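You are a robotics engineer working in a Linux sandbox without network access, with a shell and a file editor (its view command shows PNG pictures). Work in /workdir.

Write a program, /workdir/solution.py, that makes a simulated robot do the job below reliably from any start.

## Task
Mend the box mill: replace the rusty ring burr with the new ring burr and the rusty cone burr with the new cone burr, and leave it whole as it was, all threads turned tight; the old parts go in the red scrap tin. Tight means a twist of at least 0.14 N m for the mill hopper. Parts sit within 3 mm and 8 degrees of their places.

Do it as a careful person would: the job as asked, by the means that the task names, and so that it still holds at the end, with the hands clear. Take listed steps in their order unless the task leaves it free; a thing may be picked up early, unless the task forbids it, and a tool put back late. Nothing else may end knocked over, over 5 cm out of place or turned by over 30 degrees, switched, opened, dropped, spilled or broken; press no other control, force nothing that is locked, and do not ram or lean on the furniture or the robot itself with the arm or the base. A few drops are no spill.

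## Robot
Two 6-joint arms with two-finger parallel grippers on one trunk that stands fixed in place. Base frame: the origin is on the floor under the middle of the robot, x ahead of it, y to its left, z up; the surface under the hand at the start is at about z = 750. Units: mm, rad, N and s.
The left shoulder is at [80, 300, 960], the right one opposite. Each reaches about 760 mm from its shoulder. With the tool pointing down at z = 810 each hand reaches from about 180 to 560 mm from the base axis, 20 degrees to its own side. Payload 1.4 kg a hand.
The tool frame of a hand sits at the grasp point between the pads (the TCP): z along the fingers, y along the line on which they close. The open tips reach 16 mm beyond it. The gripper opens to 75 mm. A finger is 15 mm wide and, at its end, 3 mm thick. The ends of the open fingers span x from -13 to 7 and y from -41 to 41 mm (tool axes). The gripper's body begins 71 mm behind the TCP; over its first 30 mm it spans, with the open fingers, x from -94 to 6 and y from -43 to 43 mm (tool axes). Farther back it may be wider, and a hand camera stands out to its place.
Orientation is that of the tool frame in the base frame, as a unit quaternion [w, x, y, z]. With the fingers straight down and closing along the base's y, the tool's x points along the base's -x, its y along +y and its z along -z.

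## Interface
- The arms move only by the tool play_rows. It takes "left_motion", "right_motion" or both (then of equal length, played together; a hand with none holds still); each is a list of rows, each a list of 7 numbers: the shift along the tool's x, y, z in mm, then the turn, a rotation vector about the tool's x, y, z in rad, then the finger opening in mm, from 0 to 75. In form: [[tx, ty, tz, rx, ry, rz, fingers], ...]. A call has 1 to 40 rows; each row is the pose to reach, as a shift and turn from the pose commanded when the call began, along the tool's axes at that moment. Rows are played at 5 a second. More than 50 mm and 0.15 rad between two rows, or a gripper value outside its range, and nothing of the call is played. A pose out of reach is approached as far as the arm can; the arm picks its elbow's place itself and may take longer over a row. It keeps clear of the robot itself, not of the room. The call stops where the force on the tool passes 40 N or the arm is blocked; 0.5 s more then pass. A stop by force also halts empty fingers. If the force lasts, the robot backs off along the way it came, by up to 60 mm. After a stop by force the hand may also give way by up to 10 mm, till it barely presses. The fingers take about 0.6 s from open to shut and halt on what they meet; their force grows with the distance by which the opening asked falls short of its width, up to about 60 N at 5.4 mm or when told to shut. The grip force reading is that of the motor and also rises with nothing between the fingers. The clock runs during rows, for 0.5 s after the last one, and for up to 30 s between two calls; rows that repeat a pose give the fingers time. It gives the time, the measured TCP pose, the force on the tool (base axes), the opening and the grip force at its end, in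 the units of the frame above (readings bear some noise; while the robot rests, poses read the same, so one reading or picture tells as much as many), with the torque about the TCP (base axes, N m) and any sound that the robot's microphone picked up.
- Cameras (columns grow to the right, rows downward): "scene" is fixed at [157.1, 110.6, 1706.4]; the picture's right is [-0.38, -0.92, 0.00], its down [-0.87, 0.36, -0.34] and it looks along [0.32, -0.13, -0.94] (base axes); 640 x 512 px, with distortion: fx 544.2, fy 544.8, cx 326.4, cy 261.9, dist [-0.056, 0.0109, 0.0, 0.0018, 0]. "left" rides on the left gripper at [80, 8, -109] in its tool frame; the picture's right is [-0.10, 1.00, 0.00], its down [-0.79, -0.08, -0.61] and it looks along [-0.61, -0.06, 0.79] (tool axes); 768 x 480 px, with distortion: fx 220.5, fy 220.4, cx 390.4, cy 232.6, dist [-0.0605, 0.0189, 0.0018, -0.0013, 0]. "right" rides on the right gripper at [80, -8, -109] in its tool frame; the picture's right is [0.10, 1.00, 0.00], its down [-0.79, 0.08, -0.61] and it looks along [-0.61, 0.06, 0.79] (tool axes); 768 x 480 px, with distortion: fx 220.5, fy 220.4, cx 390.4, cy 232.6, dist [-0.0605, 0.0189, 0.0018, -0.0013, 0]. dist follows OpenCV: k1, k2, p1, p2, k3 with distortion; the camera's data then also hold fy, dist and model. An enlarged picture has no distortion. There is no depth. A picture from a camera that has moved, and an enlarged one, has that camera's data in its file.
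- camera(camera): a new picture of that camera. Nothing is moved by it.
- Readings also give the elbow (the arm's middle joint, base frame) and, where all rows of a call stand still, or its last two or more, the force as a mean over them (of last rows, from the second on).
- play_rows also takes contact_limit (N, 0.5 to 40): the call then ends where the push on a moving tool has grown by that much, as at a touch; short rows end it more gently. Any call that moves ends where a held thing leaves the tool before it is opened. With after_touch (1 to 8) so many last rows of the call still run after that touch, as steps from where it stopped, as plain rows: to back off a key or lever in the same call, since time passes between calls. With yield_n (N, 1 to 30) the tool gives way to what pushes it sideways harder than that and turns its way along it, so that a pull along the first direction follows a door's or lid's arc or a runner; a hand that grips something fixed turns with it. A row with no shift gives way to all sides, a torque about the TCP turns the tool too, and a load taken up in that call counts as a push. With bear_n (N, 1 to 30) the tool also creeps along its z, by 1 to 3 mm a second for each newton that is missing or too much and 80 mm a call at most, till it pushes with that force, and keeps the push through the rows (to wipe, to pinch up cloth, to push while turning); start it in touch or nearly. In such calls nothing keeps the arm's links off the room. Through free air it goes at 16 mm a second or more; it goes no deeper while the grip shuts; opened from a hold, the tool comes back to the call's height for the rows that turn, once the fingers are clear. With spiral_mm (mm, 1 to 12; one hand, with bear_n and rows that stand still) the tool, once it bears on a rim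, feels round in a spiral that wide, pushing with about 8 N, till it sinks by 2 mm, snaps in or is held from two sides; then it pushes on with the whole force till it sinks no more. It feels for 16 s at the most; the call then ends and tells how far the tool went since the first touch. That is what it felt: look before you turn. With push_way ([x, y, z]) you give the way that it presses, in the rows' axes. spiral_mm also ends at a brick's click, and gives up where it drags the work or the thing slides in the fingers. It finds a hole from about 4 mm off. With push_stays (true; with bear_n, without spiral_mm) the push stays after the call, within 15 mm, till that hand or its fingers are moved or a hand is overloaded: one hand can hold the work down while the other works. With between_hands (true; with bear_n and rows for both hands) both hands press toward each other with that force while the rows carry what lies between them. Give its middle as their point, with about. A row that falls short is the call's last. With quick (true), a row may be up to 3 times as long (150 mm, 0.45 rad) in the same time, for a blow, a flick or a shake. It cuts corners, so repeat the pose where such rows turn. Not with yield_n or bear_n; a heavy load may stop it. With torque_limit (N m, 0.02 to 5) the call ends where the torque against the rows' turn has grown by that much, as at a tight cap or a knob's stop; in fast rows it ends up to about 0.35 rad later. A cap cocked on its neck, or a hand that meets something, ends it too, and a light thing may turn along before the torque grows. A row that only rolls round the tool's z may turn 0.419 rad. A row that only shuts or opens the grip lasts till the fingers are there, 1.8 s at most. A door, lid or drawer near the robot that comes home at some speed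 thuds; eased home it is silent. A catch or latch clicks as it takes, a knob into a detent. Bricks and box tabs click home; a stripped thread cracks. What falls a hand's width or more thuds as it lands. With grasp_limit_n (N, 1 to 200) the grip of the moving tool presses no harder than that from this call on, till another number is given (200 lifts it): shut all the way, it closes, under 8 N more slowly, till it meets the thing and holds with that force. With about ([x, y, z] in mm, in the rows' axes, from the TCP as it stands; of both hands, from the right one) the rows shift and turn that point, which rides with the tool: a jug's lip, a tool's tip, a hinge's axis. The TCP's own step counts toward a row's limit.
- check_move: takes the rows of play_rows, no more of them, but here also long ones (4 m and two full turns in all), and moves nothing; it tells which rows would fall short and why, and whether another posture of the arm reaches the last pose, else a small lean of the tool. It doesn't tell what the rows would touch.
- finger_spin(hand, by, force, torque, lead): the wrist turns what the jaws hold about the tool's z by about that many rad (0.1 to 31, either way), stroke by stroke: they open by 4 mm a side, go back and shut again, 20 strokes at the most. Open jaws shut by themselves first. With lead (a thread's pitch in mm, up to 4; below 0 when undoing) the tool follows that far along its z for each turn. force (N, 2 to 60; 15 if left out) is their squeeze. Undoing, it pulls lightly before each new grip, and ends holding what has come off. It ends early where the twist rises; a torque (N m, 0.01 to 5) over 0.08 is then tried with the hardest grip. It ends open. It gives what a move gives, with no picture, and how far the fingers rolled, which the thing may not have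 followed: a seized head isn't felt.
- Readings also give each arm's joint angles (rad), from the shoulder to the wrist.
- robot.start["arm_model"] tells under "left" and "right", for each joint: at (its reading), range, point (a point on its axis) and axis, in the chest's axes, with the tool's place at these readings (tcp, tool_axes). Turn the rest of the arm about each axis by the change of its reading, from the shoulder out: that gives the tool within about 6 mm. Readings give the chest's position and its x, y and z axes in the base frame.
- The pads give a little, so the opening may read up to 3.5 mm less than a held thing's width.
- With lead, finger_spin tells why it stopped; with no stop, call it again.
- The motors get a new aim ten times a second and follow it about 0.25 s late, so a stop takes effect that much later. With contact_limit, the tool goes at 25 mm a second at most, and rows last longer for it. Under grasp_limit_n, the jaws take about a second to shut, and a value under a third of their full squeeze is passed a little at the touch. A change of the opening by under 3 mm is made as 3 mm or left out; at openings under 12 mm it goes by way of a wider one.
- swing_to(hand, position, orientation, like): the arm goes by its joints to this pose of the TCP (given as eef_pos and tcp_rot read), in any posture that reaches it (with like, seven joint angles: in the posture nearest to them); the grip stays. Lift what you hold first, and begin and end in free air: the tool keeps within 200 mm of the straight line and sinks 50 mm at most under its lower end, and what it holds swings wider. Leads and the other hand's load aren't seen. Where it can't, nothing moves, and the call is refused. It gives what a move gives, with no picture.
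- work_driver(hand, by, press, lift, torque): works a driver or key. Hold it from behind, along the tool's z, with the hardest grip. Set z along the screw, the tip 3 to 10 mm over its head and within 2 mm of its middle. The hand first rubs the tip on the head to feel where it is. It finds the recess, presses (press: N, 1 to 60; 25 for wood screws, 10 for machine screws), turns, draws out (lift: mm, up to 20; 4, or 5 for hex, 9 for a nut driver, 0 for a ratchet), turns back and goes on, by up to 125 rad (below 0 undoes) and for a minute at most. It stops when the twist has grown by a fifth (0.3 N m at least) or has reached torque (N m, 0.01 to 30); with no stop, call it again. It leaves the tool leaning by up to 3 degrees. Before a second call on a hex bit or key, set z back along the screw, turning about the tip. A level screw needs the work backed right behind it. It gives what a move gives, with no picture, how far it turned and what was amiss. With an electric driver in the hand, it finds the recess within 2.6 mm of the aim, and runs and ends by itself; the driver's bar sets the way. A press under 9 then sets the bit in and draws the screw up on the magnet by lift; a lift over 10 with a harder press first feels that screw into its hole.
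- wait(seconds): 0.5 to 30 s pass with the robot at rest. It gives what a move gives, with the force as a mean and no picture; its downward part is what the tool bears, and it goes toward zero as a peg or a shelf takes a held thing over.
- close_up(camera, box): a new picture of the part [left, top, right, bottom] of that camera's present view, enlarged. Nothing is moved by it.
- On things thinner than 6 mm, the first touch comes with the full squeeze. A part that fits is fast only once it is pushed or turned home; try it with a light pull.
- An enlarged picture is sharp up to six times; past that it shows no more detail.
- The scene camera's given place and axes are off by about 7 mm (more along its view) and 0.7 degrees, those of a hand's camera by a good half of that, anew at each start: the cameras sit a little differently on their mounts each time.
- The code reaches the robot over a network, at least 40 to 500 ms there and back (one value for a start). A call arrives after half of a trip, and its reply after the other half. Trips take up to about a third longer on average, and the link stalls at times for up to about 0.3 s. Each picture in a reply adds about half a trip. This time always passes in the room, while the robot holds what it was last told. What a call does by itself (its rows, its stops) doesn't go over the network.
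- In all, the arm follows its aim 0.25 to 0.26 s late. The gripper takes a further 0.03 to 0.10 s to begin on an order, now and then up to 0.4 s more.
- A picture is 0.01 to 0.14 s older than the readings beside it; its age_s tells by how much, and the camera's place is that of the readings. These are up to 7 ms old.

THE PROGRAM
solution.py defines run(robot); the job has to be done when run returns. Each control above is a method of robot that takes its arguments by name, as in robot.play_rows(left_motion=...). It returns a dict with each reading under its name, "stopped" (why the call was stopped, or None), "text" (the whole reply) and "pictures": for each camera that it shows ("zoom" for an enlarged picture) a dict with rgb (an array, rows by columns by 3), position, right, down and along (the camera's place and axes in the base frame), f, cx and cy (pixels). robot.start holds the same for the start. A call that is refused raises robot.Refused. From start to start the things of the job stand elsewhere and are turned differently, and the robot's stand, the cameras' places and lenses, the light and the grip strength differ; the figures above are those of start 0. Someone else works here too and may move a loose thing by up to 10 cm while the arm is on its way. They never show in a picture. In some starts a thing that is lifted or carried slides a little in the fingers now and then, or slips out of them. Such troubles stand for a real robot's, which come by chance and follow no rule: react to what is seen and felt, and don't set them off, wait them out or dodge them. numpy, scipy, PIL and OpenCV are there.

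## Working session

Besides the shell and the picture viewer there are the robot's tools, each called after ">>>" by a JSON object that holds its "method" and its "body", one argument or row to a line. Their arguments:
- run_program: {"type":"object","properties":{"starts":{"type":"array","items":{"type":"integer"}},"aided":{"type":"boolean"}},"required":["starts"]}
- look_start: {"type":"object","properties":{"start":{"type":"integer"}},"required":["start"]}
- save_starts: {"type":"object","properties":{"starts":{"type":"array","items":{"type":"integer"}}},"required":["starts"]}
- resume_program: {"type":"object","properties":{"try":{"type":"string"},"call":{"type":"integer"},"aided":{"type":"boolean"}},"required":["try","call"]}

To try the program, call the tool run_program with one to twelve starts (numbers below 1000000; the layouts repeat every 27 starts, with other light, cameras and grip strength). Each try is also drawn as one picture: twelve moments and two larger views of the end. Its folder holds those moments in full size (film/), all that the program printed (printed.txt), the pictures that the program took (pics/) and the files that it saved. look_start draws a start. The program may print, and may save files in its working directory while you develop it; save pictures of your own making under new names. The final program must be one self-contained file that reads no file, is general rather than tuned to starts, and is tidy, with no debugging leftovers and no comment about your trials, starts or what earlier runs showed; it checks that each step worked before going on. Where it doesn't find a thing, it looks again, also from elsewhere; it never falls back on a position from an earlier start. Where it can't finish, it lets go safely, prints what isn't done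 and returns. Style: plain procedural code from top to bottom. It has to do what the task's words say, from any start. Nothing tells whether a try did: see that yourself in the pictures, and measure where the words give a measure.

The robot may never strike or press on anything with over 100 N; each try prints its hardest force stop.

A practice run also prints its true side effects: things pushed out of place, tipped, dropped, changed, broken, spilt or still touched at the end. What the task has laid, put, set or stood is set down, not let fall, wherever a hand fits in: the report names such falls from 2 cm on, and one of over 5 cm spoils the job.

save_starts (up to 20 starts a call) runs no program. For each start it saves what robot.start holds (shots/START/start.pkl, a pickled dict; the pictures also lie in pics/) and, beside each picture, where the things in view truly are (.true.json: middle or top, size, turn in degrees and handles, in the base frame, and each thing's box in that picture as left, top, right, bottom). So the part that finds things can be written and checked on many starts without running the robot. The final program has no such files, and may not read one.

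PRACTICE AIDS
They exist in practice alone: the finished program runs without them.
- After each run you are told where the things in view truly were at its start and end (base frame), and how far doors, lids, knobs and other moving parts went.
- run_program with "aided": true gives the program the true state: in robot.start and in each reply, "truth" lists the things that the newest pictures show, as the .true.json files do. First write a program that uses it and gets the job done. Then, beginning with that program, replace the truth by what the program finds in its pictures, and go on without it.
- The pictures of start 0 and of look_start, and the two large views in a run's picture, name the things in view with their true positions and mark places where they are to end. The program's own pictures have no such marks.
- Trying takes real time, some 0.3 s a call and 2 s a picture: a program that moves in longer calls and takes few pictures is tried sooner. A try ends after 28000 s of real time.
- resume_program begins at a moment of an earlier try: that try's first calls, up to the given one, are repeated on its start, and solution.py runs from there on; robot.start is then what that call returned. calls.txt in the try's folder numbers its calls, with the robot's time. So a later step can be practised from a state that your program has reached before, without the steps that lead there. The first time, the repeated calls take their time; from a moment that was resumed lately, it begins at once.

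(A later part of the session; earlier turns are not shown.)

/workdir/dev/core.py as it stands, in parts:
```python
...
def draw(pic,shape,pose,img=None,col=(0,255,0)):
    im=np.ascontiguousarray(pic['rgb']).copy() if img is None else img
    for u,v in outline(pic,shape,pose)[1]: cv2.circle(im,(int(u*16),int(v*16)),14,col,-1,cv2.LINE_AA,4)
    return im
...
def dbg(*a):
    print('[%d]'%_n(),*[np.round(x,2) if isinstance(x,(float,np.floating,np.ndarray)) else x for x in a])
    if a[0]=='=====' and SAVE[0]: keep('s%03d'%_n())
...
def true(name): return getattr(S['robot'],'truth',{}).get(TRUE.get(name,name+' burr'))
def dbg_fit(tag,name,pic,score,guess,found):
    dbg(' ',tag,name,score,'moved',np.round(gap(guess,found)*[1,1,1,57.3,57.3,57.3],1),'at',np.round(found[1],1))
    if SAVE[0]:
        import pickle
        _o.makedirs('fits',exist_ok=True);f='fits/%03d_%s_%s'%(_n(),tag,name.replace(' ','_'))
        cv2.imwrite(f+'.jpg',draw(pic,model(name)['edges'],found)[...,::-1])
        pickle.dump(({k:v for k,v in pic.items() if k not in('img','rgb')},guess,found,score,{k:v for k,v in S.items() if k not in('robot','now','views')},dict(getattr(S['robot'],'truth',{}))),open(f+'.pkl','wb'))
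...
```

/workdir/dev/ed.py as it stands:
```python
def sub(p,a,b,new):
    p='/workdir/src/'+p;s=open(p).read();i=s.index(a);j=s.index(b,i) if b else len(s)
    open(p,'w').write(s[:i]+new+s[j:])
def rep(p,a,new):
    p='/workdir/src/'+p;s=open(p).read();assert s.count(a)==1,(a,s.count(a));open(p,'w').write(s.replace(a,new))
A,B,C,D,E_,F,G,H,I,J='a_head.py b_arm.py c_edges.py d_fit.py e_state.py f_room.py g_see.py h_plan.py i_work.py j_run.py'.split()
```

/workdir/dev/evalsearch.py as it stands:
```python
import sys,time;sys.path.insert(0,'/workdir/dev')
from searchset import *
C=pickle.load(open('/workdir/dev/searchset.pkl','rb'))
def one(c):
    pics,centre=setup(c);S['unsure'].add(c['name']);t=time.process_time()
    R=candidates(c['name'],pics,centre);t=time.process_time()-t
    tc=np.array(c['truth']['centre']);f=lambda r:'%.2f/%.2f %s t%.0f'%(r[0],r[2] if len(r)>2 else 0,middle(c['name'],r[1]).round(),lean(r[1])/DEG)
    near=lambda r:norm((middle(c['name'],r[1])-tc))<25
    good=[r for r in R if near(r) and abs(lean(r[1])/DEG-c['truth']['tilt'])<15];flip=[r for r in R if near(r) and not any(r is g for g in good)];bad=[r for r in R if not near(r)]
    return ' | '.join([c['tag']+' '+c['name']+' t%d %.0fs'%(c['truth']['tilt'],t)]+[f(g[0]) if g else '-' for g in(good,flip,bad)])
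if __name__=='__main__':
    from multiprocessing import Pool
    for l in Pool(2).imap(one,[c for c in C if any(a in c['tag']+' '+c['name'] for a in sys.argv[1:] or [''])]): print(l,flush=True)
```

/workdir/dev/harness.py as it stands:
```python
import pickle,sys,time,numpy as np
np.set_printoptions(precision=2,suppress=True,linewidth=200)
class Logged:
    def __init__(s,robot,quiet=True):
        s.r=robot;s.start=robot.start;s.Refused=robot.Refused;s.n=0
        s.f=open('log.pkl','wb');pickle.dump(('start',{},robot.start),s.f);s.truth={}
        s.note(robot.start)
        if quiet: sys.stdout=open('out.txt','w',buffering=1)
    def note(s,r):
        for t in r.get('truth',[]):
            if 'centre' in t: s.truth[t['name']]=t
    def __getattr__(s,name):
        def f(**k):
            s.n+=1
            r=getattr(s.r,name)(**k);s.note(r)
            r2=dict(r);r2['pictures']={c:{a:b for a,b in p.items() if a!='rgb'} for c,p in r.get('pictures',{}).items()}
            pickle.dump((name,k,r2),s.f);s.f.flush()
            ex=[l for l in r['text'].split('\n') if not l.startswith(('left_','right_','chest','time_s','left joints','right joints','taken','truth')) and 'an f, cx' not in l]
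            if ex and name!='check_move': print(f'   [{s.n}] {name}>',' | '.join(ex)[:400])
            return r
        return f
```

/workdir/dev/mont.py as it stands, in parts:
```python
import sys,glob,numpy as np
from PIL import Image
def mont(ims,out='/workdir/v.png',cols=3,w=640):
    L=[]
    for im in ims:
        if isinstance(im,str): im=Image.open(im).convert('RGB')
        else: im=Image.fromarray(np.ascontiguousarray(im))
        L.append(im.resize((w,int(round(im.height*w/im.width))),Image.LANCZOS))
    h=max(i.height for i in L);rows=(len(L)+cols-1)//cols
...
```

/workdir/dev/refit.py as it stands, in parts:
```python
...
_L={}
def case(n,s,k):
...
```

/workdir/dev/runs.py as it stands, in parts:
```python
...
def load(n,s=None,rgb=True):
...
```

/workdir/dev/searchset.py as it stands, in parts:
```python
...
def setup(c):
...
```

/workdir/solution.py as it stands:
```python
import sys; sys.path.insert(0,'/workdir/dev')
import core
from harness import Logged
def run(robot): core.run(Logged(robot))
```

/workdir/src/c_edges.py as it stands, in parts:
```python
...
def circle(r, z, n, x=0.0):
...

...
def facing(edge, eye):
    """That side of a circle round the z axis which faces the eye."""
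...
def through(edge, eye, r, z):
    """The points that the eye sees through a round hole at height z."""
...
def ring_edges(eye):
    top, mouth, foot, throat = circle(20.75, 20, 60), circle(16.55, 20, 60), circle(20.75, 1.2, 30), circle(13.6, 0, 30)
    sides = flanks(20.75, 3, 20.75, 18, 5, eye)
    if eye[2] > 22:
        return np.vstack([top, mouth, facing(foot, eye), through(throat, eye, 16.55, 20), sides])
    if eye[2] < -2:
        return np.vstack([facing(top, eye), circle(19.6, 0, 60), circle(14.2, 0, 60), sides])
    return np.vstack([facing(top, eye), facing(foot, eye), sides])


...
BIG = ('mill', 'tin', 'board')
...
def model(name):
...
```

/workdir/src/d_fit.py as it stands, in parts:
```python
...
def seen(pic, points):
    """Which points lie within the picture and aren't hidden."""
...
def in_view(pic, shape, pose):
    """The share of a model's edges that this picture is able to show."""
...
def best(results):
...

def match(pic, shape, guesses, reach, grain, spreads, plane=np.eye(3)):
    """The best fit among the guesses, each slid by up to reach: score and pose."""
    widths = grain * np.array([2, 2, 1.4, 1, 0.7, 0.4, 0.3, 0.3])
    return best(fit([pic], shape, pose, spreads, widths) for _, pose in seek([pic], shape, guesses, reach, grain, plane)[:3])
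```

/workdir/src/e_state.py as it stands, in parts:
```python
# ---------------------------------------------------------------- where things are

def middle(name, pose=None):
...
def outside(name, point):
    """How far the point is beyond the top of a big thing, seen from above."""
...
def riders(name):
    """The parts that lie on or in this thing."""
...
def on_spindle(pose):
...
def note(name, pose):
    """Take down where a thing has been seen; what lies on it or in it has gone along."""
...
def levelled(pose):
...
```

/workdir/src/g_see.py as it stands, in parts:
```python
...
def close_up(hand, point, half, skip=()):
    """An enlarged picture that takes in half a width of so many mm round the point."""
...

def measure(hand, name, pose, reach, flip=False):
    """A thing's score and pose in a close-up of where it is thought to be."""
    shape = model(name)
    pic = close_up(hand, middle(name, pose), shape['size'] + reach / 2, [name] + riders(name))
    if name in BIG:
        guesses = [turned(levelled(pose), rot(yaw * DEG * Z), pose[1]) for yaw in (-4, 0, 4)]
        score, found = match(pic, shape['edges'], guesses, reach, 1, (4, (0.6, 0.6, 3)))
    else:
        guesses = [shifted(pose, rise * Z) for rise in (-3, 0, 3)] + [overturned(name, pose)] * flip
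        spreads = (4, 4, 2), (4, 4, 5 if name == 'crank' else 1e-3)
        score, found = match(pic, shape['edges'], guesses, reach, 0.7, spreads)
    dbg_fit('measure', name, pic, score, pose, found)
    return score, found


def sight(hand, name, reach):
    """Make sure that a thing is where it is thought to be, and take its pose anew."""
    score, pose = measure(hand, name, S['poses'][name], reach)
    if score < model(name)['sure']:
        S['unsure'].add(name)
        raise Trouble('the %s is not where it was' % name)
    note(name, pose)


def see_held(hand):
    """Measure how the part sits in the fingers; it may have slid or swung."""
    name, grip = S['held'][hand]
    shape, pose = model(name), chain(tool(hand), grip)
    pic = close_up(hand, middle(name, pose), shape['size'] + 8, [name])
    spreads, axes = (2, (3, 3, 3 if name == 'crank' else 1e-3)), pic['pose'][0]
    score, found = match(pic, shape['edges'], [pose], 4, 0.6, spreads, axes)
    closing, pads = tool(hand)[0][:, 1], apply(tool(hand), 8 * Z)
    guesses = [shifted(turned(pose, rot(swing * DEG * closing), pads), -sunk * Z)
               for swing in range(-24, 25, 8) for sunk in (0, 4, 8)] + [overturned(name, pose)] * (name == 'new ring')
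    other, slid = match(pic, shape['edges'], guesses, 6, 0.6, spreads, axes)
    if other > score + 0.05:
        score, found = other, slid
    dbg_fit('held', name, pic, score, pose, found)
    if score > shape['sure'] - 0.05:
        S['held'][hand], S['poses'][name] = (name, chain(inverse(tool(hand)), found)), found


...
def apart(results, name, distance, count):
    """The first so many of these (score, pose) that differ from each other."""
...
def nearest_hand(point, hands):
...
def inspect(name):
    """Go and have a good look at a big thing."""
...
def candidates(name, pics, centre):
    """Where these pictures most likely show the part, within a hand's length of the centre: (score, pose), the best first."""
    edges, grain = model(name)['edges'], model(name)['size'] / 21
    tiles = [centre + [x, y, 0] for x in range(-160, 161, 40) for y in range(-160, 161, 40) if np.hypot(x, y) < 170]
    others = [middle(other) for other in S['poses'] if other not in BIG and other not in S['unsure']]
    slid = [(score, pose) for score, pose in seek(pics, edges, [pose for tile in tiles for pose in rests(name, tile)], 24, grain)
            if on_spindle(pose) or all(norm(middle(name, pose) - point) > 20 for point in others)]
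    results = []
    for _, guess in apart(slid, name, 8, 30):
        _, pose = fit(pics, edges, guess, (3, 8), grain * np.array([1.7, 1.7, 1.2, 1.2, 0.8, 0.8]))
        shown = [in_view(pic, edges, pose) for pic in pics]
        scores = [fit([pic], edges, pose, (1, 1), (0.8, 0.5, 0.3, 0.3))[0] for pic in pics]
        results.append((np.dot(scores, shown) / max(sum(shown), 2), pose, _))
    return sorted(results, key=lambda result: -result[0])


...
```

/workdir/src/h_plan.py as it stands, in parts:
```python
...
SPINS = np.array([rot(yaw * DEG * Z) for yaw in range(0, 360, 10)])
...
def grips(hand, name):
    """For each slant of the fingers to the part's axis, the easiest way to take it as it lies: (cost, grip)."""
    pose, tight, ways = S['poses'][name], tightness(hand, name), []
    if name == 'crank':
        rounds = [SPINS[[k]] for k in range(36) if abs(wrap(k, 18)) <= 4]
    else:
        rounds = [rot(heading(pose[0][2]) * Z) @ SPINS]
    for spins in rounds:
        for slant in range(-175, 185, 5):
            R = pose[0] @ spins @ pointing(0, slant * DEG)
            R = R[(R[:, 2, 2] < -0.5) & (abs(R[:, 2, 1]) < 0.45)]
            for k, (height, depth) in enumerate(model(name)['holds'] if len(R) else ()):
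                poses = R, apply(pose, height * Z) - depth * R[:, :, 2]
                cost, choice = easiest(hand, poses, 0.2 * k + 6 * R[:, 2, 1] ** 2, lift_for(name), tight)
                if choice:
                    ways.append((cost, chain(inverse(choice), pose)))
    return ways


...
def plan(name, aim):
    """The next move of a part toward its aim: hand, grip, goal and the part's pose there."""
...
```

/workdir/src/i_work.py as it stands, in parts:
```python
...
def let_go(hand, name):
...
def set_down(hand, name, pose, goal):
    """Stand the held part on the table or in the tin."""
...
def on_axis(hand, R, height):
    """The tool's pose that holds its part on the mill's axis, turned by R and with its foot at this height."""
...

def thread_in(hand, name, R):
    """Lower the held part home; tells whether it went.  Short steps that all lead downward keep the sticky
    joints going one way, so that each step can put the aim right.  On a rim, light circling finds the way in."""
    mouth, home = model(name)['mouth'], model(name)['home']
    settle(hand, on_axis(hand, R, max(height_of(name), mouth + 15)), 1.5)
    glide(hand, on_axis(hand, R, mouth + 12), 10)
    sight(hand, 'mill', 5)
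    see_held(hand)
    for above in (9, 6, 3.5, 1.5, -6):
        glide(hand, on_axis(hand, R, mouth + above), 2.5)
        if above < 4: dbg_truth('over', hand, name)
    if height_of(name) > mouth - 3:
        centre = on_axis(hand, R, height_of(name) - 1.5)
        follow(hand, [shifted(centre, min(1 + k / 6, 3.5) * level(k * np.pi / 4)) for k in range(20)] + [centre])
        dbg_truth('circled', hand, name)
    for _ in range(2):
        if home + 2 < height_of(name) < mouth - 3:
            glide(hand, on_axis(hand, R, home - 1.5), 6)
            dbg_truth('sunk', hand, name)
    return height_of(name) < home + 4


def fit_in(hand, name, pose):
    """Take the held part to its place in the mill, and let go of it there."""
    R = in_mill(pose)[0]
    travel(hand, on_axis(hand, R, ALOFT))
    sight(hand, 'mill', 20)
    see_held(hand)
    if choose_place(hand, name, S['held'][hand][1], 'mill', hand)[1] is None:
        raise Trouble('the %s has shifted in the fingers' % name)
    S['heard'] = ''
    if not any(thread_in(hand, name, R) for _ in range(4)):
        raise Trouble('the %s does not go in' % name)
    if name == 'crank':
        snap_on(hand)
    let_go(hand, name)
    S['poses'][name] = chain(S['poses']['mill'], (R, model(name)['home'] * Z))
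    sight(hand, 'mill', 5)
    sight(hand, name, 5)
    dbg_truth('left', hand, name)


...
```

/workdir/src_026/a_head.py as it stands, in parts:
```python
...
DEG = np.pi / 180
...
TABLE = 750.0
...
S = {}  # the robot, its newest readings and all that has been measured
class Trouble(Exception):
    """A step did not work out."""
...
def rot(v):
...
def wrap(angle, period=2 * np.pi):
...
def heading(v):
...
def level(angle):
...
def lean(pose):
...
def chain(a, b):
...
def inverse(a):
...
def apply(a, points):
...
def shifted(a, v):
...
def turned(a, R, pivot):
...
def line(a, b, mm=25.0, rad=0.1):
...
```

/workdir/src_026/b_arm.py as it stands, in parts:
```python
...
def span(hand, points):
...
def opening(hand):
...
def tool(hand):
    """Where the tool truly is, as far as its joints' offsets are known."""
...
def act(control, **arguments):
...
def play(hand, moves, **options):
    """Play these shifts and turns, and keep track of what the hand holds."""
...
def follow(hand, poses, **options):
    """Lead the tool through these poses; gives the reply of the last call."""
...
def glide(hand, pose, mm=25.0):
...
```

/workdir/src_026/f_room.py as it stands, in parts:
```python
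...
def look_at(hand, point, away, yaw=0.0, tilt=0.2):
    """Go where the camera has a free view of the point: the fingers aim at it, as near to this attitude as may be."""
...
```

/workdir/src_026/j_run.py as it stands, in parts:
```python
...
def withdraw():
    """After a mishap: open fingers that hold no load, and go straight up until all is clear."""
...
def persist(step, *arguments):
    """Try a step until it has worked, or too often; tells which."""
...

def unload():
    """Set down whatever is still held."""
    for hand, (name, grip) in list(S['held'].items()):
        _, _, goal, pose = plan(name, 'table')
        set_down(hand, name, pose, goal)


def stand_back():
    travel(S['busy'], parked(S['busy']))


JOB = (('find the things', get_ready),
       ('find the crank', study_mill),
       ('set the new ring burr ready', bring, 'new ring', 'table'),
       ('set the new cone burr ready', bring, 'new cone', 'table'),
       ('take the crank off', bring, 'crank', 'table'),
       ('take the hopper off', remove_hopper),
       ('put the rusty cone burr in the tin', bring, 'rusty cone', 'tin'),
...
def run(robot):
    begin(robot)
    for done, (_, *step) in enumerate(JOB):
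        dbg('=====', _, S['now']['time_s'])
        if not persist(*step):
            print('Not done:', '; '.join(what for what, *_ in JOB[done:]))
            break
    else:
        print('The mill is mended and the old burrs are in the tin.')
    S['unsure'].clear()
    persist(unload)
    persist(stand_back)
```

```bash
cd /workdir; python3 - <<'E'
import sys;sys.path.insert(0,'dev')
from ed import *
rep(C,"""    if eye[2] < -2:
        hub = through(np.vstack([circle(7.9, 42, 30), circle(3.6, 42, 16)]), eye, 25.8, 0)
        return np.vstack([facing(top, eye), circle(29, 0, 60), circle(25.8, 0, 60), hub, sides])
""","""    if eye[2] < -2:  # the hub counts even where the wall hides it, or an upright hopper would fit as well
        return np.vstack([facing(top, eye), circle(29, 0, 60), circle(25.8, 0, 60), circle(7.9, 42, 22), sides])
""")
rep(G,"""    for _, guess in apart(slid, name, 8, 30):""","""    for votes, guess in apart(slid, name, 8, 24):""")
sub(G,"        results.append((np.dot(scores, shown)",None,'''        results.append(((votes + np.dot(scores, shown) / max(sum(shown), 2)) / 2, pose))
    results = apart(sorted(results, key=lambda result: -result[0]), name, 8, 3)
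    dbg('  candidates', name, *[np.r_[score, middle(name, pose), lean(pose) / DEG] for score, pose in results])
    return results


def search(name):
    """Look for a part from three sides: on the mill if it was lost there, round where it was last, then farther afield."""
    for big in BIG:
        if outside(big, S['poses'][name][1]) < 60:
            inspect(big)
    last, sure = S['poses'][name][1], model(name)['sure']
    places = [last * [1, 1, 0] + (TABLE + 20) * Z + out * level(k * np.pi / 2) for k, out in enumerate((0, 0, 170, 170, 170, 170))]
    if outside('mill', last) < 30 and last[2] > TABLE + 80:
        places.insert(0, apply(S['poses']['mill'], 110 * Z))
    for k, place in enumerate(places):
        hand, pics, results = nearest_hand(place, S['calibrated']), [], []
        if not 150 < span(hand, place) < 700:
            continue
        for yaw in (0.4, -1.2, 1.2) if k % 2 else (-0.8, 0.8, 0):
            look_at(hand, place, 150, yaw, 0.25)
            pics.append(close_up(hand, place, 150, [name]))
        for likely, guess in candidates(name, pics, place * [1, 1, 0] + TABLE * Z):
            if likely < 0.42 or results and best(results)[0] > likely + sure + 0.2:
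                break
            try:
                look_at(hand, middle(name, guess), 80)
            except Trouble:
                continue
            score, pose = measure(hand, name, guess, 12, flip=True)
            results += [(likely + score, pose)] * (score > sure and likely + score > sure + 0.6)
        if results:
            note(name, best(results)[1])
            return
    raise Trouble('the %s is nowhere to be seen' % name)
''')
sub(G,"def measure(hand","def sight",'''def measure(hand, name, pose, reach, flip=False):
    """A thing's score and pose in a close-up of where it is thought to be."""
    shape = model(name)
    pic = close_up(hand, middle(name, pose), shape['size'] + reach / 2, [name] + riders(name))
    if name in BIG:
        guesses = [turned(levelled(pose), rot(yaw * DEG * Z), pose[1]) for yaw in (-4, 0, 4)]
        score, found = match(pic, shape['edges'], guesses, reach, 1, (4, (0.6, 0.6, 3)))
    else:
        spreads = (4, 4, 2), (4, 4, 5 if name == 'crank' else 1e-3)
        score, found = best(match(pic, shape['edges'], [shifted(way, rise * Z) for rise in (-3, 0, 3)], reach, 0.7, spreads)
                            for way in either_way_up(name, pose))
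        score *= min(1, in_view(pic, shape['edges'], found) / 0.5)
    dbg_fit('measure', name, pic, score, pose, found)
    return score, found


''')
E
grep -n "overturned" src/*.py; grep -n "flip" src/*.py
```

```text
src/e_state.py:60:def overturned(name, pose):
src/g_see.py:80:               for swing in range(-24, 25, 8) for sunk in (0, 4, 8)] + [overturned(name, pose)] * (name == 'new ring')
src/g_see.py:46:def measure(hand, name, pose, reach, flip=False):
src/g_see.py:285:            score, pose = measure(hand, name, guess, 12, flip=True)
```

```bash
cd /workdir; python3 - <<'E'
import sys;sys.path.insert(0,'dev')
from ed import *
sub(G,"def measure(hand","def sight",'''def measure(hand, name, pose, reach):
    """A thing's score and pose in a close-up of where it is thought to be."""
    shape = model(name)
    pic = close_up(hand, middle(name, pose), shape['size'] + reach / 2, [name] + riders(name))
    if name in BIG:
        guesses = [turned(levelled(pose), rot(yaw * DEG * Z), pose[1]) for yaw in (-4, 0, 4)]
        score, found = match(pic, shape['edges'], guesses, reach, 1, (4, (0.6, 0.6, 3)))
    else:
        spreads = (4, 4, 2), (4, 4, 5 if name == 'crank' else 1e-3)
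        score, found = preferring([match(pic, shape['edges'], [shifted(way, rise * Z) for rise in (-3, 0, 3)], reach, 0.7, spreads)
                                   for way in either_way_up(name, pose)])
        score *= min(1, in_view(pic, shape['edges'], found) / 0.5)
    dbg_fit('measure', name, pic, score, pose, found)
    return score, found


''')
sub(G,"def see_held","# ------",'''def see_held(hand):
    """Measure how the part sits in the fingers; it may have slid or swung."""
    name, grip = S['held'][hand]
    shape, pose = model(name), chain(tool(hand), grip)
    pic = close_up(hand, middle(name, pose), shape['size'] + 8, [name])
    closing, pads = tool(hand)[0][:, 1], apply(tool(hand), 8 * Z)
    slid = [shifted(turned(pose, rot(swing * DEG * closing), pads), -sunk * Z) for swing in range(-24, 25, 8) for sunk in (0, 4, 8)]
    spreads, axes = (2, (3, 3, 3 if name == 'crank' else 1e-3)), pic['pose'][0]
    score, found = preferring([match(pic, shape['edges'], [way], 4, 0.6, spreads, axes) for way in either_way_up(name, pose)]
                              + [match(pic, shape['edges'], slid, 6, 0.6, spreads, axes)])
    dbg_fit('held', name, pic, score, pose, found)
    if score > shape['sure'] - 0.05:
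        S['held'][hand], S['poses'][name] = (name, chain(inverse(tool(hand)), found)), found


''')
rep(G,"measure(hand, name, guess, 12, flip=True)","measure(hand, name, guess, 12)")
sub(E_,"def overturned",None,'''def either_way_up(name, pose):
    """The pose; and its opposite, for the parts that look much the same upside down but don't fit that way."""
    return [pose] + [turned(pose, rot(np.pi * pose[0][:, 0]), middle(name, pose))] * (name in ('new ring', 'hopper'))


''')
rep(D,"def match(pic",'''def preferring(results):
    """The first of these (score, pose), unless another is clearly better."""
    return best(results) if best(results)[0] > results[0][0] + 0.05 else results[0]


def match(pic''')
sub(H,"    if name == 'crank':\n        rounds","    for spins in rounds",'''    holds, rounds = model(name)['holds'], [rot(heading(pose[0][2]) * Z) @ SPINS]
    if name == 'crank' and lean(pose) < 45 * DEG:
        holds, rounds = holds[:1], [SPINS[[k]] for k in range(36) if abs(wrap(k, 18)) <= 4]
    elif name == 'crank':  # on its side: one finger goes between hub and knob, clear of the arm
        holds, rounds = holds[1:], [SPINS[[9, 27]]]
''')
rep(H,"enumerate(model(name)['holds'] if len(R) else ())","enumerate(holds if len(R) else ())")
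E
cat dev/fake.py | head -120
```

```text
import sys,time,io,contextlib; sys.path.insert(0,'/workdir/dev')
import core
from core import *
from layouts import layout
SAVE[0]=False
class Fake:
    Refused=KeyError
    def __init__(s,k,cone_turn=0):
        T,st=layout(k);s.n=0;s.t=0;s.T=T
        if 'red scrap tin' not in T: T['red scrap tin']=dict(centre=[500,110,764],yaw=30)
        tp=lambda n:(rot(T[n]['yaw']*DEG*Z),np.array([*T[n]['centre'][:2],750.]))
        s.P={'mill':tp('box mill'),'tin':tp('red scrap tin'),'board':tp('spares board')}
        for n,z in(('rusty ring',85),('rusty cone',85),('hopper',85),('crank',141)): s.P[n]=shifted(s.P['mill'],z*Z)
        for n in('new ring','new cone'):
            t=T[n+' burr'];c=np.array(t['centre'],float);tilt=t['tilt']*DEG
            if t['tilt']==0: s.P[n]=np.eye(3),np.array([c[0],c[1],766.]);continue
            if t['tilt']<60:
                l=apply(inverse(s.P['board']),c);k_=int(abs(l[1])-45>abs(l[0])-70);yaw=heading(s.P['board'][0][:,k_]*np.sign(l[k_]))
            else: yaw=bearing('right',c)+cone_turn*DEG;tilt=(96.3 if n=='new cone' else 90)*DEG
            s.P[n]=resting(n,rot(yaw*Z)@rot(tilt*Y),np.array([c[0],c[1],750.]))
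        s.q={h:np.delete(np.array(st[h+'_joint angles']),2) for h in SIDE};s.w={h:75. for h in SIDE};s.held={};s.thread=0
        s.start={**st,**s.reply()};s.worst={}
    def reply(s,**k):
        r=dict(stopped=None,time_s=round(s.t,1))
        for h in SIDE: r.update({h+'_joint angles':np.insert(s.q[h],2,0),h+'_eef_pos':forward(h,s.q[h])[1],h+'_grip_width':s.w[h]})
        return {**r,**k}
    def play_rows(s,**k):
        s.n+=1;h='left' if 'left_motion' in k else 'right';rows=np.array(k[h+'_motion']);T0=last=forward(h,s.q[h]);s.t+=.2*len(rows)+.9;out={}
        assert len(rows)<=40
        for r in rows:
            T=chain(T0,(rot(r[3:6]),r[:3]));g=gap(last,T);assert norm(g[:3])<=50 and norm(g[3:])<=.15,g
            if s.held.get(h,[0])[0]=='hopper' and 85<=s.P['hopper'][1][2]-750<89.5 and abs(g[5])>.01 and r[6]==0:
                if s.thread+g[5]<0: out['stopped']='torque';break
                s.thread=min(s.thread+g[5],THREAD)
            last=T;q=joints_for(h,T);assert slack(q)>-.1,q;s.q[h]=q
            if h in s.held: s.P[s.held[h][0]]=chain(T,s.held[h][1])
            b=s.T.get('shallow washing basket')
            if b:
                B=arm_balls(h,T,hand_balls(s.w[h]));d=(distances(placed(faces([block((-193,193),(-140,140),(0,70))]),(rot(b['yaw']*DEG*Z),np.array([*b['centre'][:2],750.]))),B[:,:3])[0]-B[:,3]).min()
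                s.worst['basket']=min(s.worst.get('basket',1e9),round(d))
        w=rows[-1,6]
        if w==0 and h not in s.held:
            n=min((n for n in s.P if n not in BIG and abs(model(n)['gape']-s.w[h])<3),key=lambda n:min(norm(apply(s.P[n],hh*Z)-apply(last,d*Z)) for hh,d in model(n)['holds']))
            s.held[h]=n,chain(inverse(last),s.P[n]);s.w[h]=model(n)['width']
        elif w>0:
            if h in s.held:
                n,_=s.held.pop(h);P=s.P[n]
                if norm((P[1]-s.P['mill'][1])[:2])<10: s.P[n]=P[0],s.P['mill'][1]+Z*(85+s.thread/np.pi if n=='hopper' else model(n)['home'])
                else:
                    tilt=min(model(n)['tilts'],key=lambda t:abs(t*DEG-lean(P)))*DEG
                    s.P[n]=resting(n,rot((tilt-lean(P))*unit(np.cross(Z,P[0][:,2])))@P[0],middle(n,P)*[1,1,0]+(750+4*(outside('tin',P[1])<0))*Z)
            s.w[h]=w
        if k.get('bear_n',0)>20: out['heard']='snap'
        return s.reply(**out)
    def camera(s,camera): s.n+=1;return dict(pictures=s.start['pictures'])
def R(): return S['robot']
def pic(): R().n+=1;R().t+=.6;R().pics=getattr(R(),'pics',0)+1
def f_measure(hand,name,*a,**k):
    pic();P=R().P[name]
    if name not in BIG and name!='crank' and name in S['poses']: P=between(S['poses'][name][0][:,2],P[0][:,2])@S['poses'][name][0],P[1]
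    return .9,P
core.measure=core.measure_roughly=f_measure
core.see_held=lambda hand:pic()
core.measure_mount=lambda hand:S['mount score'].update({hand:.8})
core.spot=lambda hand,wide,name:note(name,R().P[name]) if hand=='right' else None
core.candidates=lambda name,pics,centre:[R().P[name]]
core.close_up=lambda *a,**k:pic()
core.match=lambda *a,**k:(.9,R().P['crank'])
core.dbg_fit=lambda *a:None
if __name__=='__main__':
    for a in sys.argv[2:]:
        k,turn=(list(map(int,a.split(':')))+[0])[:2];r=Fake(k,turn);t0=time.time();buf=io.StringIO()
        with contextlib.redirect_stdout(buf):
            try: core.run(r)
            except Exception:
                import traceback;traceback.print_exc(file=sys.stdout)
        L=buf.getvalue().split('\n');open(f'/tmp/fake_{a}.txt','w').write(buf.getvalue())
        print('#####',a,'calls',r.n,'pics',getattr(r,'pics',0),'t %.0f'%r.t,'cpu %.0f'%(time.time()-t0),r.worst,'plans',sum('PLAN' in l for l in L),flush=True)
        if sys.argv[1]=='v': print(buf.getvalue())
        else:
            for l in L:
                if re_ok:=any(w in l for w in(('PLAN','stroke') if sys.argv[1]=='p' else ())+('Trouble','Not done','Error','File')): print('  ',l[:230],flush=True)
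```

```bash
cd /workdir; python3 - <<'E'
import sys;sys.path.insert(0,'dev')
from ed import *
sub(J,"def unload","def stand_back",'''def unload():
    """Set down on the table whatever is still held."""
    withdraw()
    for hand, (name, _) in list(S['held'].items()):
        _, _, goal, pose = plan(name, 'table')
        set_down(hand, name, pose, goal)


def unload_here():
    """Lower whatever is still held until it touches, and let go."""
    for hand, (name, _) in list(S['held'].items()):
        fall = apply(S['poses'][name], model(name)['corners'])[:, 2].min() - TABLE + 3
        follow(hand, line(tool(hand), shifted(tool(hand), -fall * Z), 5), contact_limit=10)
        let_go(hand, name)


''')
rep(J,"""    persist(unload)
    persist(stand_back)""","""    if S['held'] and not persist(unload):
        persist(unload_here)
    persist(stand_back)""")
rep(I,"def thread_in(hand, name, R):","def thread_in(hand, name, R, aside):")
rep(I,"""        glide(hand, on_axis(hand, R, mouth + above), 2.5)
""","""        glide(hand, shifted(on_axis(hand, R, mouth + above), aside), 2.5)
""")
rep(I,"""    if not any(thread_in(hand, name, R) for _ in range(4)):
""","""    if not any(thread_in(hand, name, R, 0.8 * (k > 1) * level(k * np.pi / 2)) for k in range(6)):
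""")
E
sed -i 's/core.candidates=lambda name,pics,centre:\[R().P\[name\]\]/core.candidates=lambda name,pics,centre:[(.8,R().P[name])]/' dev/fake.py
cat > dev/sol_drop.py <<'E'
# practice only: lets parts fall on purpose, to exercise the recovery
import sys; sys.path.insert(0,'/workdir/dev')
import numpy as np, core
from core import S
from harness import Logged
CHANCE={'new ring':.35,'new cone':.35,'crank':.85,'hopper':.6,'rusty cone':.85,'rusty ring':.85}
def run(robot):
    rng=np.random.default_rng(int(robot.start['pictures']['left']['rgb'].sum()));play=core.play;due={};seen=set()
    def hooked(hand,moves,**o):
        if hand in S['held'] and not o:
            name=S['held'][hand][0];key=(name,S.get('step'))
            if key not in seen:
                seen.add(key);p=CHANCE[name] if len([k for k in seen if k[0]==name])==1 else .25
                if rng.random()<p: due[name]=S['now']['time_s']+rng.uniform(.4,7)
            if name in due and S['now']['time_s']+.2*len(moves)+.5>due[name]:
                i=int(np.clip((due.pop(name)-S['now']['time_s'])/.2,0,len(moves)-1));w=min(75.,core.opening(hand)+14)
                rows=[[*map(float,m),0.] for m in moves[:i]]+[[*map(float,moves[min(i+k,len(moves)-1)]),w] for k in range(3)]
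                core.act('play_rows',**{hand+'_motion':rows});core.dbg('FORCED DROP',name,core.tool(hand)[1])
                core.act('wait',seconds=1.)
                try: return play(hand,np.zeros((2,6)))
                finally: t=core.true(name);core.dbg('   fell',name,t['centre'],t['tilt'])
        return play(hand,moves,**o)
    core.play=hooked;persist=core.persist
    def p2(*a): S['step']=S['robot'].n;return persist(*a)
    core.persist=p2
    core.run(Logged(robot))
E
cp dev/sol_drop.py solution.py; python3 dev/fake.py q 0 4 15 2>&1 | tail; OMP_NUM_THREADS=1 python3 dev/evalsearch.py hopper 2>&1 | grep -v cand
```

```text
##### 0 calls 296 pics 94 t 519 cpu 19 {'basket': 127} plans 20
##### 4 calls 286 pics 90 t 507 cpu 19 {'basket': 81} plans 20
##### 15 calls 312 pics 98 t 553 cpu 23 {} plans 22
26/31/296 hopper t0 17s | 0.67/0.00 [ 533. -220.  773.] t0 | 0.63/0.00 [ 533. -220.  773.] t180 | 0.36/0.00 [ 337. -232.  782.] t91
26/35/177 hopper t25 23s | 0.64/0.00 [461. -56. 877.] t25 | - | 0.32/0.00 [488. -71. 856.] t93
26/35/189 hopper t25 18s | 0.65/0.00 [460. -55. 877.] t25 | 0.30/0.00 [473. -70. 874.] t48 | -
26/35/201 hopper t25 13s | 0.32/0.00 [459. -55. 877.] t25 | - | 0.44/0.00 [154. -79. 777.] t90
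26/45/286 hopper t0 18s | 0.75/0.00 [383. 380. 774.] t1 | 0.72/0.00 [383. 380. 774.] t179 | 0.35/0.00 [362. 254. 778.] t96
26/50/263 hopper t0 9s | 0.68/0.00 [490.  58. 776.] t0 | 0.66/0.00 [490.  57. 776.] t180 | 0.35/0.00 [530.  44. 780.] t93
```

```bash
cd /workdir; OMP_NUM_THREADS=1 python3 dev/evalsearch.py cone ring 2>&1 | grep -v cand | sed 's,/0.00,,g'; python3 - <<'E'
import sys;sys.path.insert(0,'/workdir/dev')
from refit import *
for s in (31,50,45):
    for f in sorted(glob.glob(f'runs/026_start{s}/fits/*hopper.pkl')):
        k=int(os.path.basename(f)[:3])
        if k>350 or k<150: continue
        pic,g,fo,sc,tr=case(26,s,k)
        if sc<.4: continue
        r=[match(pic,hopper_edges,[w],3,.7,((4,4,2),(4,4,1e-3))) for w in either_way_up('hopper',fo)]
        print(s,os.path.basename(f),'true',tr['mill hopper']['tilt'],*['t%.0f %.2f'%(lean(p)/DEG,x) for x,p in r])
E
```

```text
24/0/49 new ring t0 10s | 0.66 [ 475. -140.  776.] t0 | 0.47 [ 475. -140.  779.] t172 | -
24/0/74 new cone t0 8s | 0.55 [ 469. -215.  783.] t2 | - | 0.38 [531. -57. 759.] t110
24/0/86 new cone t0 11s | 0.55 [ 463. -244.  784.] t1 | - | 0.39 [ 451. -227.  757.] t103
24/2/48 new ring t34 12s | 0.65 [ 474. -145.  770.] t33 | 0.40 [ 473. -146.  771.] t142 | -
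24/2/76 new cone t0 8s | 0.61 [548. -66. 782.] t1 | - | 0.36 [555. -52. 766.] t2
24/6/49 new ring t0 15s | 0.73 [ 432. -157.  777.] t1 | 0.42 [ 440. -152.  772.] t38 | -
24/6/76 new cone t97 10s | 0.55 [ 551. -107.  760.] t98 | - | 0.37 [453. -39. 760.] t115
26/31/36 new ring t41 9s | 0.56 [ 207. -477.  772.] t41 | 0.45 [ 207. -478.  773.] t144 | 0.50 [ 155. -377.  788.] t89
26/31/65 new cone t0 6s | - | - | 0.46 [ 171. -388.  774.] t102
26/35/48 new ring t90 11s | 0.59 [ 368. -406.  770.] t90 | - | 0.33 [ 359. -397.  787.] t90
26/35/92 new cone t0 7s | 0.60 [ 267. -429.  785.] t1 | - | 0.36 [ 356. -323.  761.] t95
26/42/61 new ring t40 9s | 0.70 [ 499. -227.  771.] t39 | 0.45 [ 498. -227.  772.] t137 | -
26/42/82 new ring t180 12s | 0.66 [ 442. -282.  762.] t179 | 0.40 [ 441. -283.  760.] t8 | 0.41 [ 565. -110.  770.] t45
26/45/43 new ring t0 11s | 0.70 [ 514. -145.  777.] t1 | 0.48 [ 513. -146.  779.] t172 | -
26/45/69 new cone t97 10s | 0.53 [ 423. -105.  760.] t97 | - | 0.35 [ 467. -209.  761.] t92
26/49/56 new ring t90 13s | 0.49 [ 442. -341.  770.] t90 | - | 0.36 [ 469. -233.  770.] t55
26/49/83 new ring t0 14s | 0.67 [344. 158. 759.] t1 | 0.51 [344. 158. 763.] t171 | 0.53 [474.  15. 775.] t146
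26/49/94 new cone t0 10s | 0.58 [ 456. -266.  783.] t3 | - | 0.38 [ 478. -301.  759.] t99
26/49/233 new ring t0 16s | 0.62 [405. 148. 757.] t1 | 0.54 [403. 149. 761.] t172 | 0.48 [476.  16. 774.] t144
26/50/49 new ring t0 14s | 0.68 [ 499. -127.  776.] t1 | 0.44 [ 498. -127.  779.] t172 | 0.39 [607. -35. 770.] t42
26/50/75 new cone t97 10s | 0.47 [ 588. -220.  761.] t97 | - | 0.38 [560.  34. 754.] t123
31 154_measure_hopper.pkl true 0 t1 0.88 t179 0.78
31 298_measure_hopper.pkl true 0 t179 0.72 t1 0.84
31 300_measure_hopper.pkl true 0 t178 0.54 t0 0.74
31 306_held_hopper.pkl true 1 t179 0.64 t1 0.70
31 308_held_hopper.pkl true 69 t110 0.58 t70 0.67
31 313_measure_hopper.pkl true 90 t89 0.75 t91 0.75
31 315_measure_hopper.pkl true 90 t89 0.60 t91 0.71
31 322_held_hopper.pkl true 90 t89 0.64 t91 0.79
31 324_held_hopper.pkl true 167 t13 0.67 t168 0.80
31 329_measure_hopper.pkl true 180 t1 0.73 t179 0.96
31 331_measure_hopper.pkl true 180 t1 0.71 t179 0.80
31 336_held_hopper.pkl true 180 t1 0.66 t179 0.76
31 339_held_hopper.pkl true 179 t1 0.58 t179 0.67
31 343_held_hopper.pkl true 180 t0 0.58 t180 0.66
50 156_held_hopper.pkl true 0 t0 0.82 t180 0.73
50 158_held_hopper.pkl true 1 t1 0.77 t179 0.65
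50 164_measure_hopper.pkl true 0 t1 0.86 t179 0.77
50 265_measure_hopper.pkl true 0 t179 0.83 t1 0.92
50 267_measure_hopper.pkl true 0 t180 0.68 t0 0.78
50 273_held_hopper.pkl true 0 t180 0.59 t0 0.61
50 275_held_hopper.pkl true 78 t102 0.59 t78 0.64
50 280_measure_hopper.pkl true 90 t90 0.76 t90 0.76
50 282_measure_hopper.pkl true 90 t90 0.53 t90 0.62
50 288_held_hopper.pkl true 90 t90 0.48 t90 0.59
50 290_held_hopper.pkl true 169 t11 0.70 t169 0.82
50 295_measure_hopper.pkl true 180 t1 0.74 t179 0.95
50 297_measure_hopper.pkl true 180 t1 0.71 t179 0.81
50 302_held_hopper.pkl true 179 t1 0.58 t179 0.66
50 305_held_hopper.pkl true 179 t1 0.65 t179 0.71
50 309_held_hopper.pkl true 180 t0 0.63 t180 0.72
50 321_held_hopper.pkl true 179 t1 0.63 t179 0.72
50 333_held_hopper.pkl true 179 t1 0.63 t179 0.71
50 345_held_hopper.pkl true 179 t1 0.63 t179 0.71
45 155_held_hopper.pkl true 0 t0 0.85 t180 0.74
45 157_held_hopper.pkl true 9 t10 0.86 t170 0.73
45 162_measure_hopper.pkl true 0 t1 0.88 t179 0.77
45 272_measure_hopper.pkl true 0 t1 0.92 t179 0.83
45 288_measure_hopper.pkl true 0 t1 0.92 t179 0.81
45 290_measure_hopper.pkl true 0 t1 0.91 t179 0.82
45 297_held_hopper.pkl true 0 t0 0.86 t180 0.76
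45 300_held_hopper.pkl true 0 t1 0.89 t179 0.78
45 304_held_hopper.pkl true 0 t0 0.88 t180 0.77
45 314_measure_hopper.pkl true 0 t0 0.88 t179 0.89
```

```bash
cd /workdir; python3 - <<'E'
import sys;sys.path.insert(0,'dev')
from ed import *
rep(G,"""        shown = [in_view(pic, edges, pose) for pic in pics]
""","""        shown = np.array([in_view(pic, edges, pose) for pic in pics])
""")
rep(G,"np.dot(scores, shown) / max(sum(shown), 2)","(scores * (shown / 0.7).clip(max=1)) @ shown / max(shown.sum(), 1)")
rep(E_,"""    return [pose] + [turned(pose, rot(np.pi * pose[0][:, 0]), middle(name, pose))] * (name in ('new ring', 'hopper'))""",
"""    if name in ('new ring', 'hopper') and not on_spindle(pose):
        return [pose, turned(pose, rot(np.pi * pose[0][:, 0]), middle(name, pose))]
    return [pose]""")
rep(G,"likely < 0.42 or","likely < 0.38 or")
rep(G,"likely + score > sure + 0.6","likely + score > sure + 0.55")
E
OMP_NUM_THREADS=1 python3 dev/evalsearch.py cone 26/31 26/42 26/49 26/35 2>&1 | grep -v cand | sed 's,/0.00,,g'; python3 - <<'E'
import sys;sys.path.insert(0,'/workdir/dev')
from searchset import *
from mont import mont
C=pickle.load(open('/workdir/dev/searchset.pkl','rb'))
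c=[c for c in C if c['tag']=='26/31/65'][0];pics,ce=setup(c);P=(np.eye(3),np.array([108,-485,766.]))
mont([draw(p,cone_edges,P) for p in pics],w=600)
E
```

```text
24/0/74 new cone t0 11s | 0.55 [ 469. -215.  783.] t2 | - | 0.38 [531. -57. 759.] t110
24/0/86 new cone t0 8s | 0.55 [ 463. -244.  784.] t1 | - | 0.40 [ 451. -227.  757.] t103
24/2/76 new cone t0 9s | 0.61 [548. -66. 782.] t1 | - | 0.36 [555. -52. 766.] t2
24/6/76 new cone t97 11s | 0.55 [ 551. -107.  760.] t98 | - | 0.37 [453. -39. 760.] t115
26/31/36 new ring t41 12s | 0.56 [ 207. -477.  772.] t41 | - | 0.61 [ 155. -377.  788.] t89
26/31/65 new cone t0 10s | 0.55 [ 108. -485.  783.] t2 | - | 0.50 [ 204. -423.  759.] t98
26/31/296 hopper t0 20s | 0.67 [ 533. -220.  773.] t0 | 0.63 [ 533. -220.  773.] t180 | 0.38 [380. -56. 773.] t95
26/35/48 new ring t90 12s | 0.59 [ 368. -406.  770.] t90 | - | 0.33 [ 359. -397.  787.] t90
26/35/92 new cone t0 11s | 0.60 [ 267. -429.  785.] t1 | - | 0.35 [ 356. -323.  761.] t95
26/35/177 hopper t25 24s | 0.64 [461. -56. 877.] t25 | - | 0.32 [488. -71. 856.] t93
26/35/189 hopper t25 23s | 0.65 [460. -55. 877.] t25 | - | 0.34 [488. -74. 779.] t92
26/35/201 hopper t25 15s | 0.42 [459. -55. 877.] t25 | - | 0.48 [154. -79. 777.] t90
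26/42/61 new ring t40 15s | 0.70 [ 499. -227.  771.] t39 | 0.45 [ 498. -227.  772.] t137 | -
26/42/82 new ring t180 9s | 0.64 [ 442. -282.  762.] t179 | - | 0.41 [ 565. -110.  770.] t45
26/45/69 new cone t97 12s | 0.53 [ 423. -105.  760.] t97 | - | 0.35 [ 467. -209.  761.] t92
26/49/56 new ring t90 10s | 0.49 [ 442. -341.  770.] t90 | - | 0.36 [ 469. -233.  770.] t55
26/49/83 new ring t0 16s | 0.67 [344. 158. 759.] t1 | 0.51 [344. 158. 763.] t171 | 0.51 [474.  15. 775.] t146
26/49/94 new cone t0 7s | 0.58 [ 456. -266.  783.] t3 | - | 0.37 [ 478. -301.  759.] t99
26/49/233 new ring t0 12s | 0.62 [405. 148. 757.] t1 | 0.54 [403. 149. 761.] t172 | 0.47 [476.  16. 774.] t144
26/50/75 new cone t97 10s | 0.47 [ 588. -220.  761.] t97 | - | 0.38 [560.  34. 754.] t123
```

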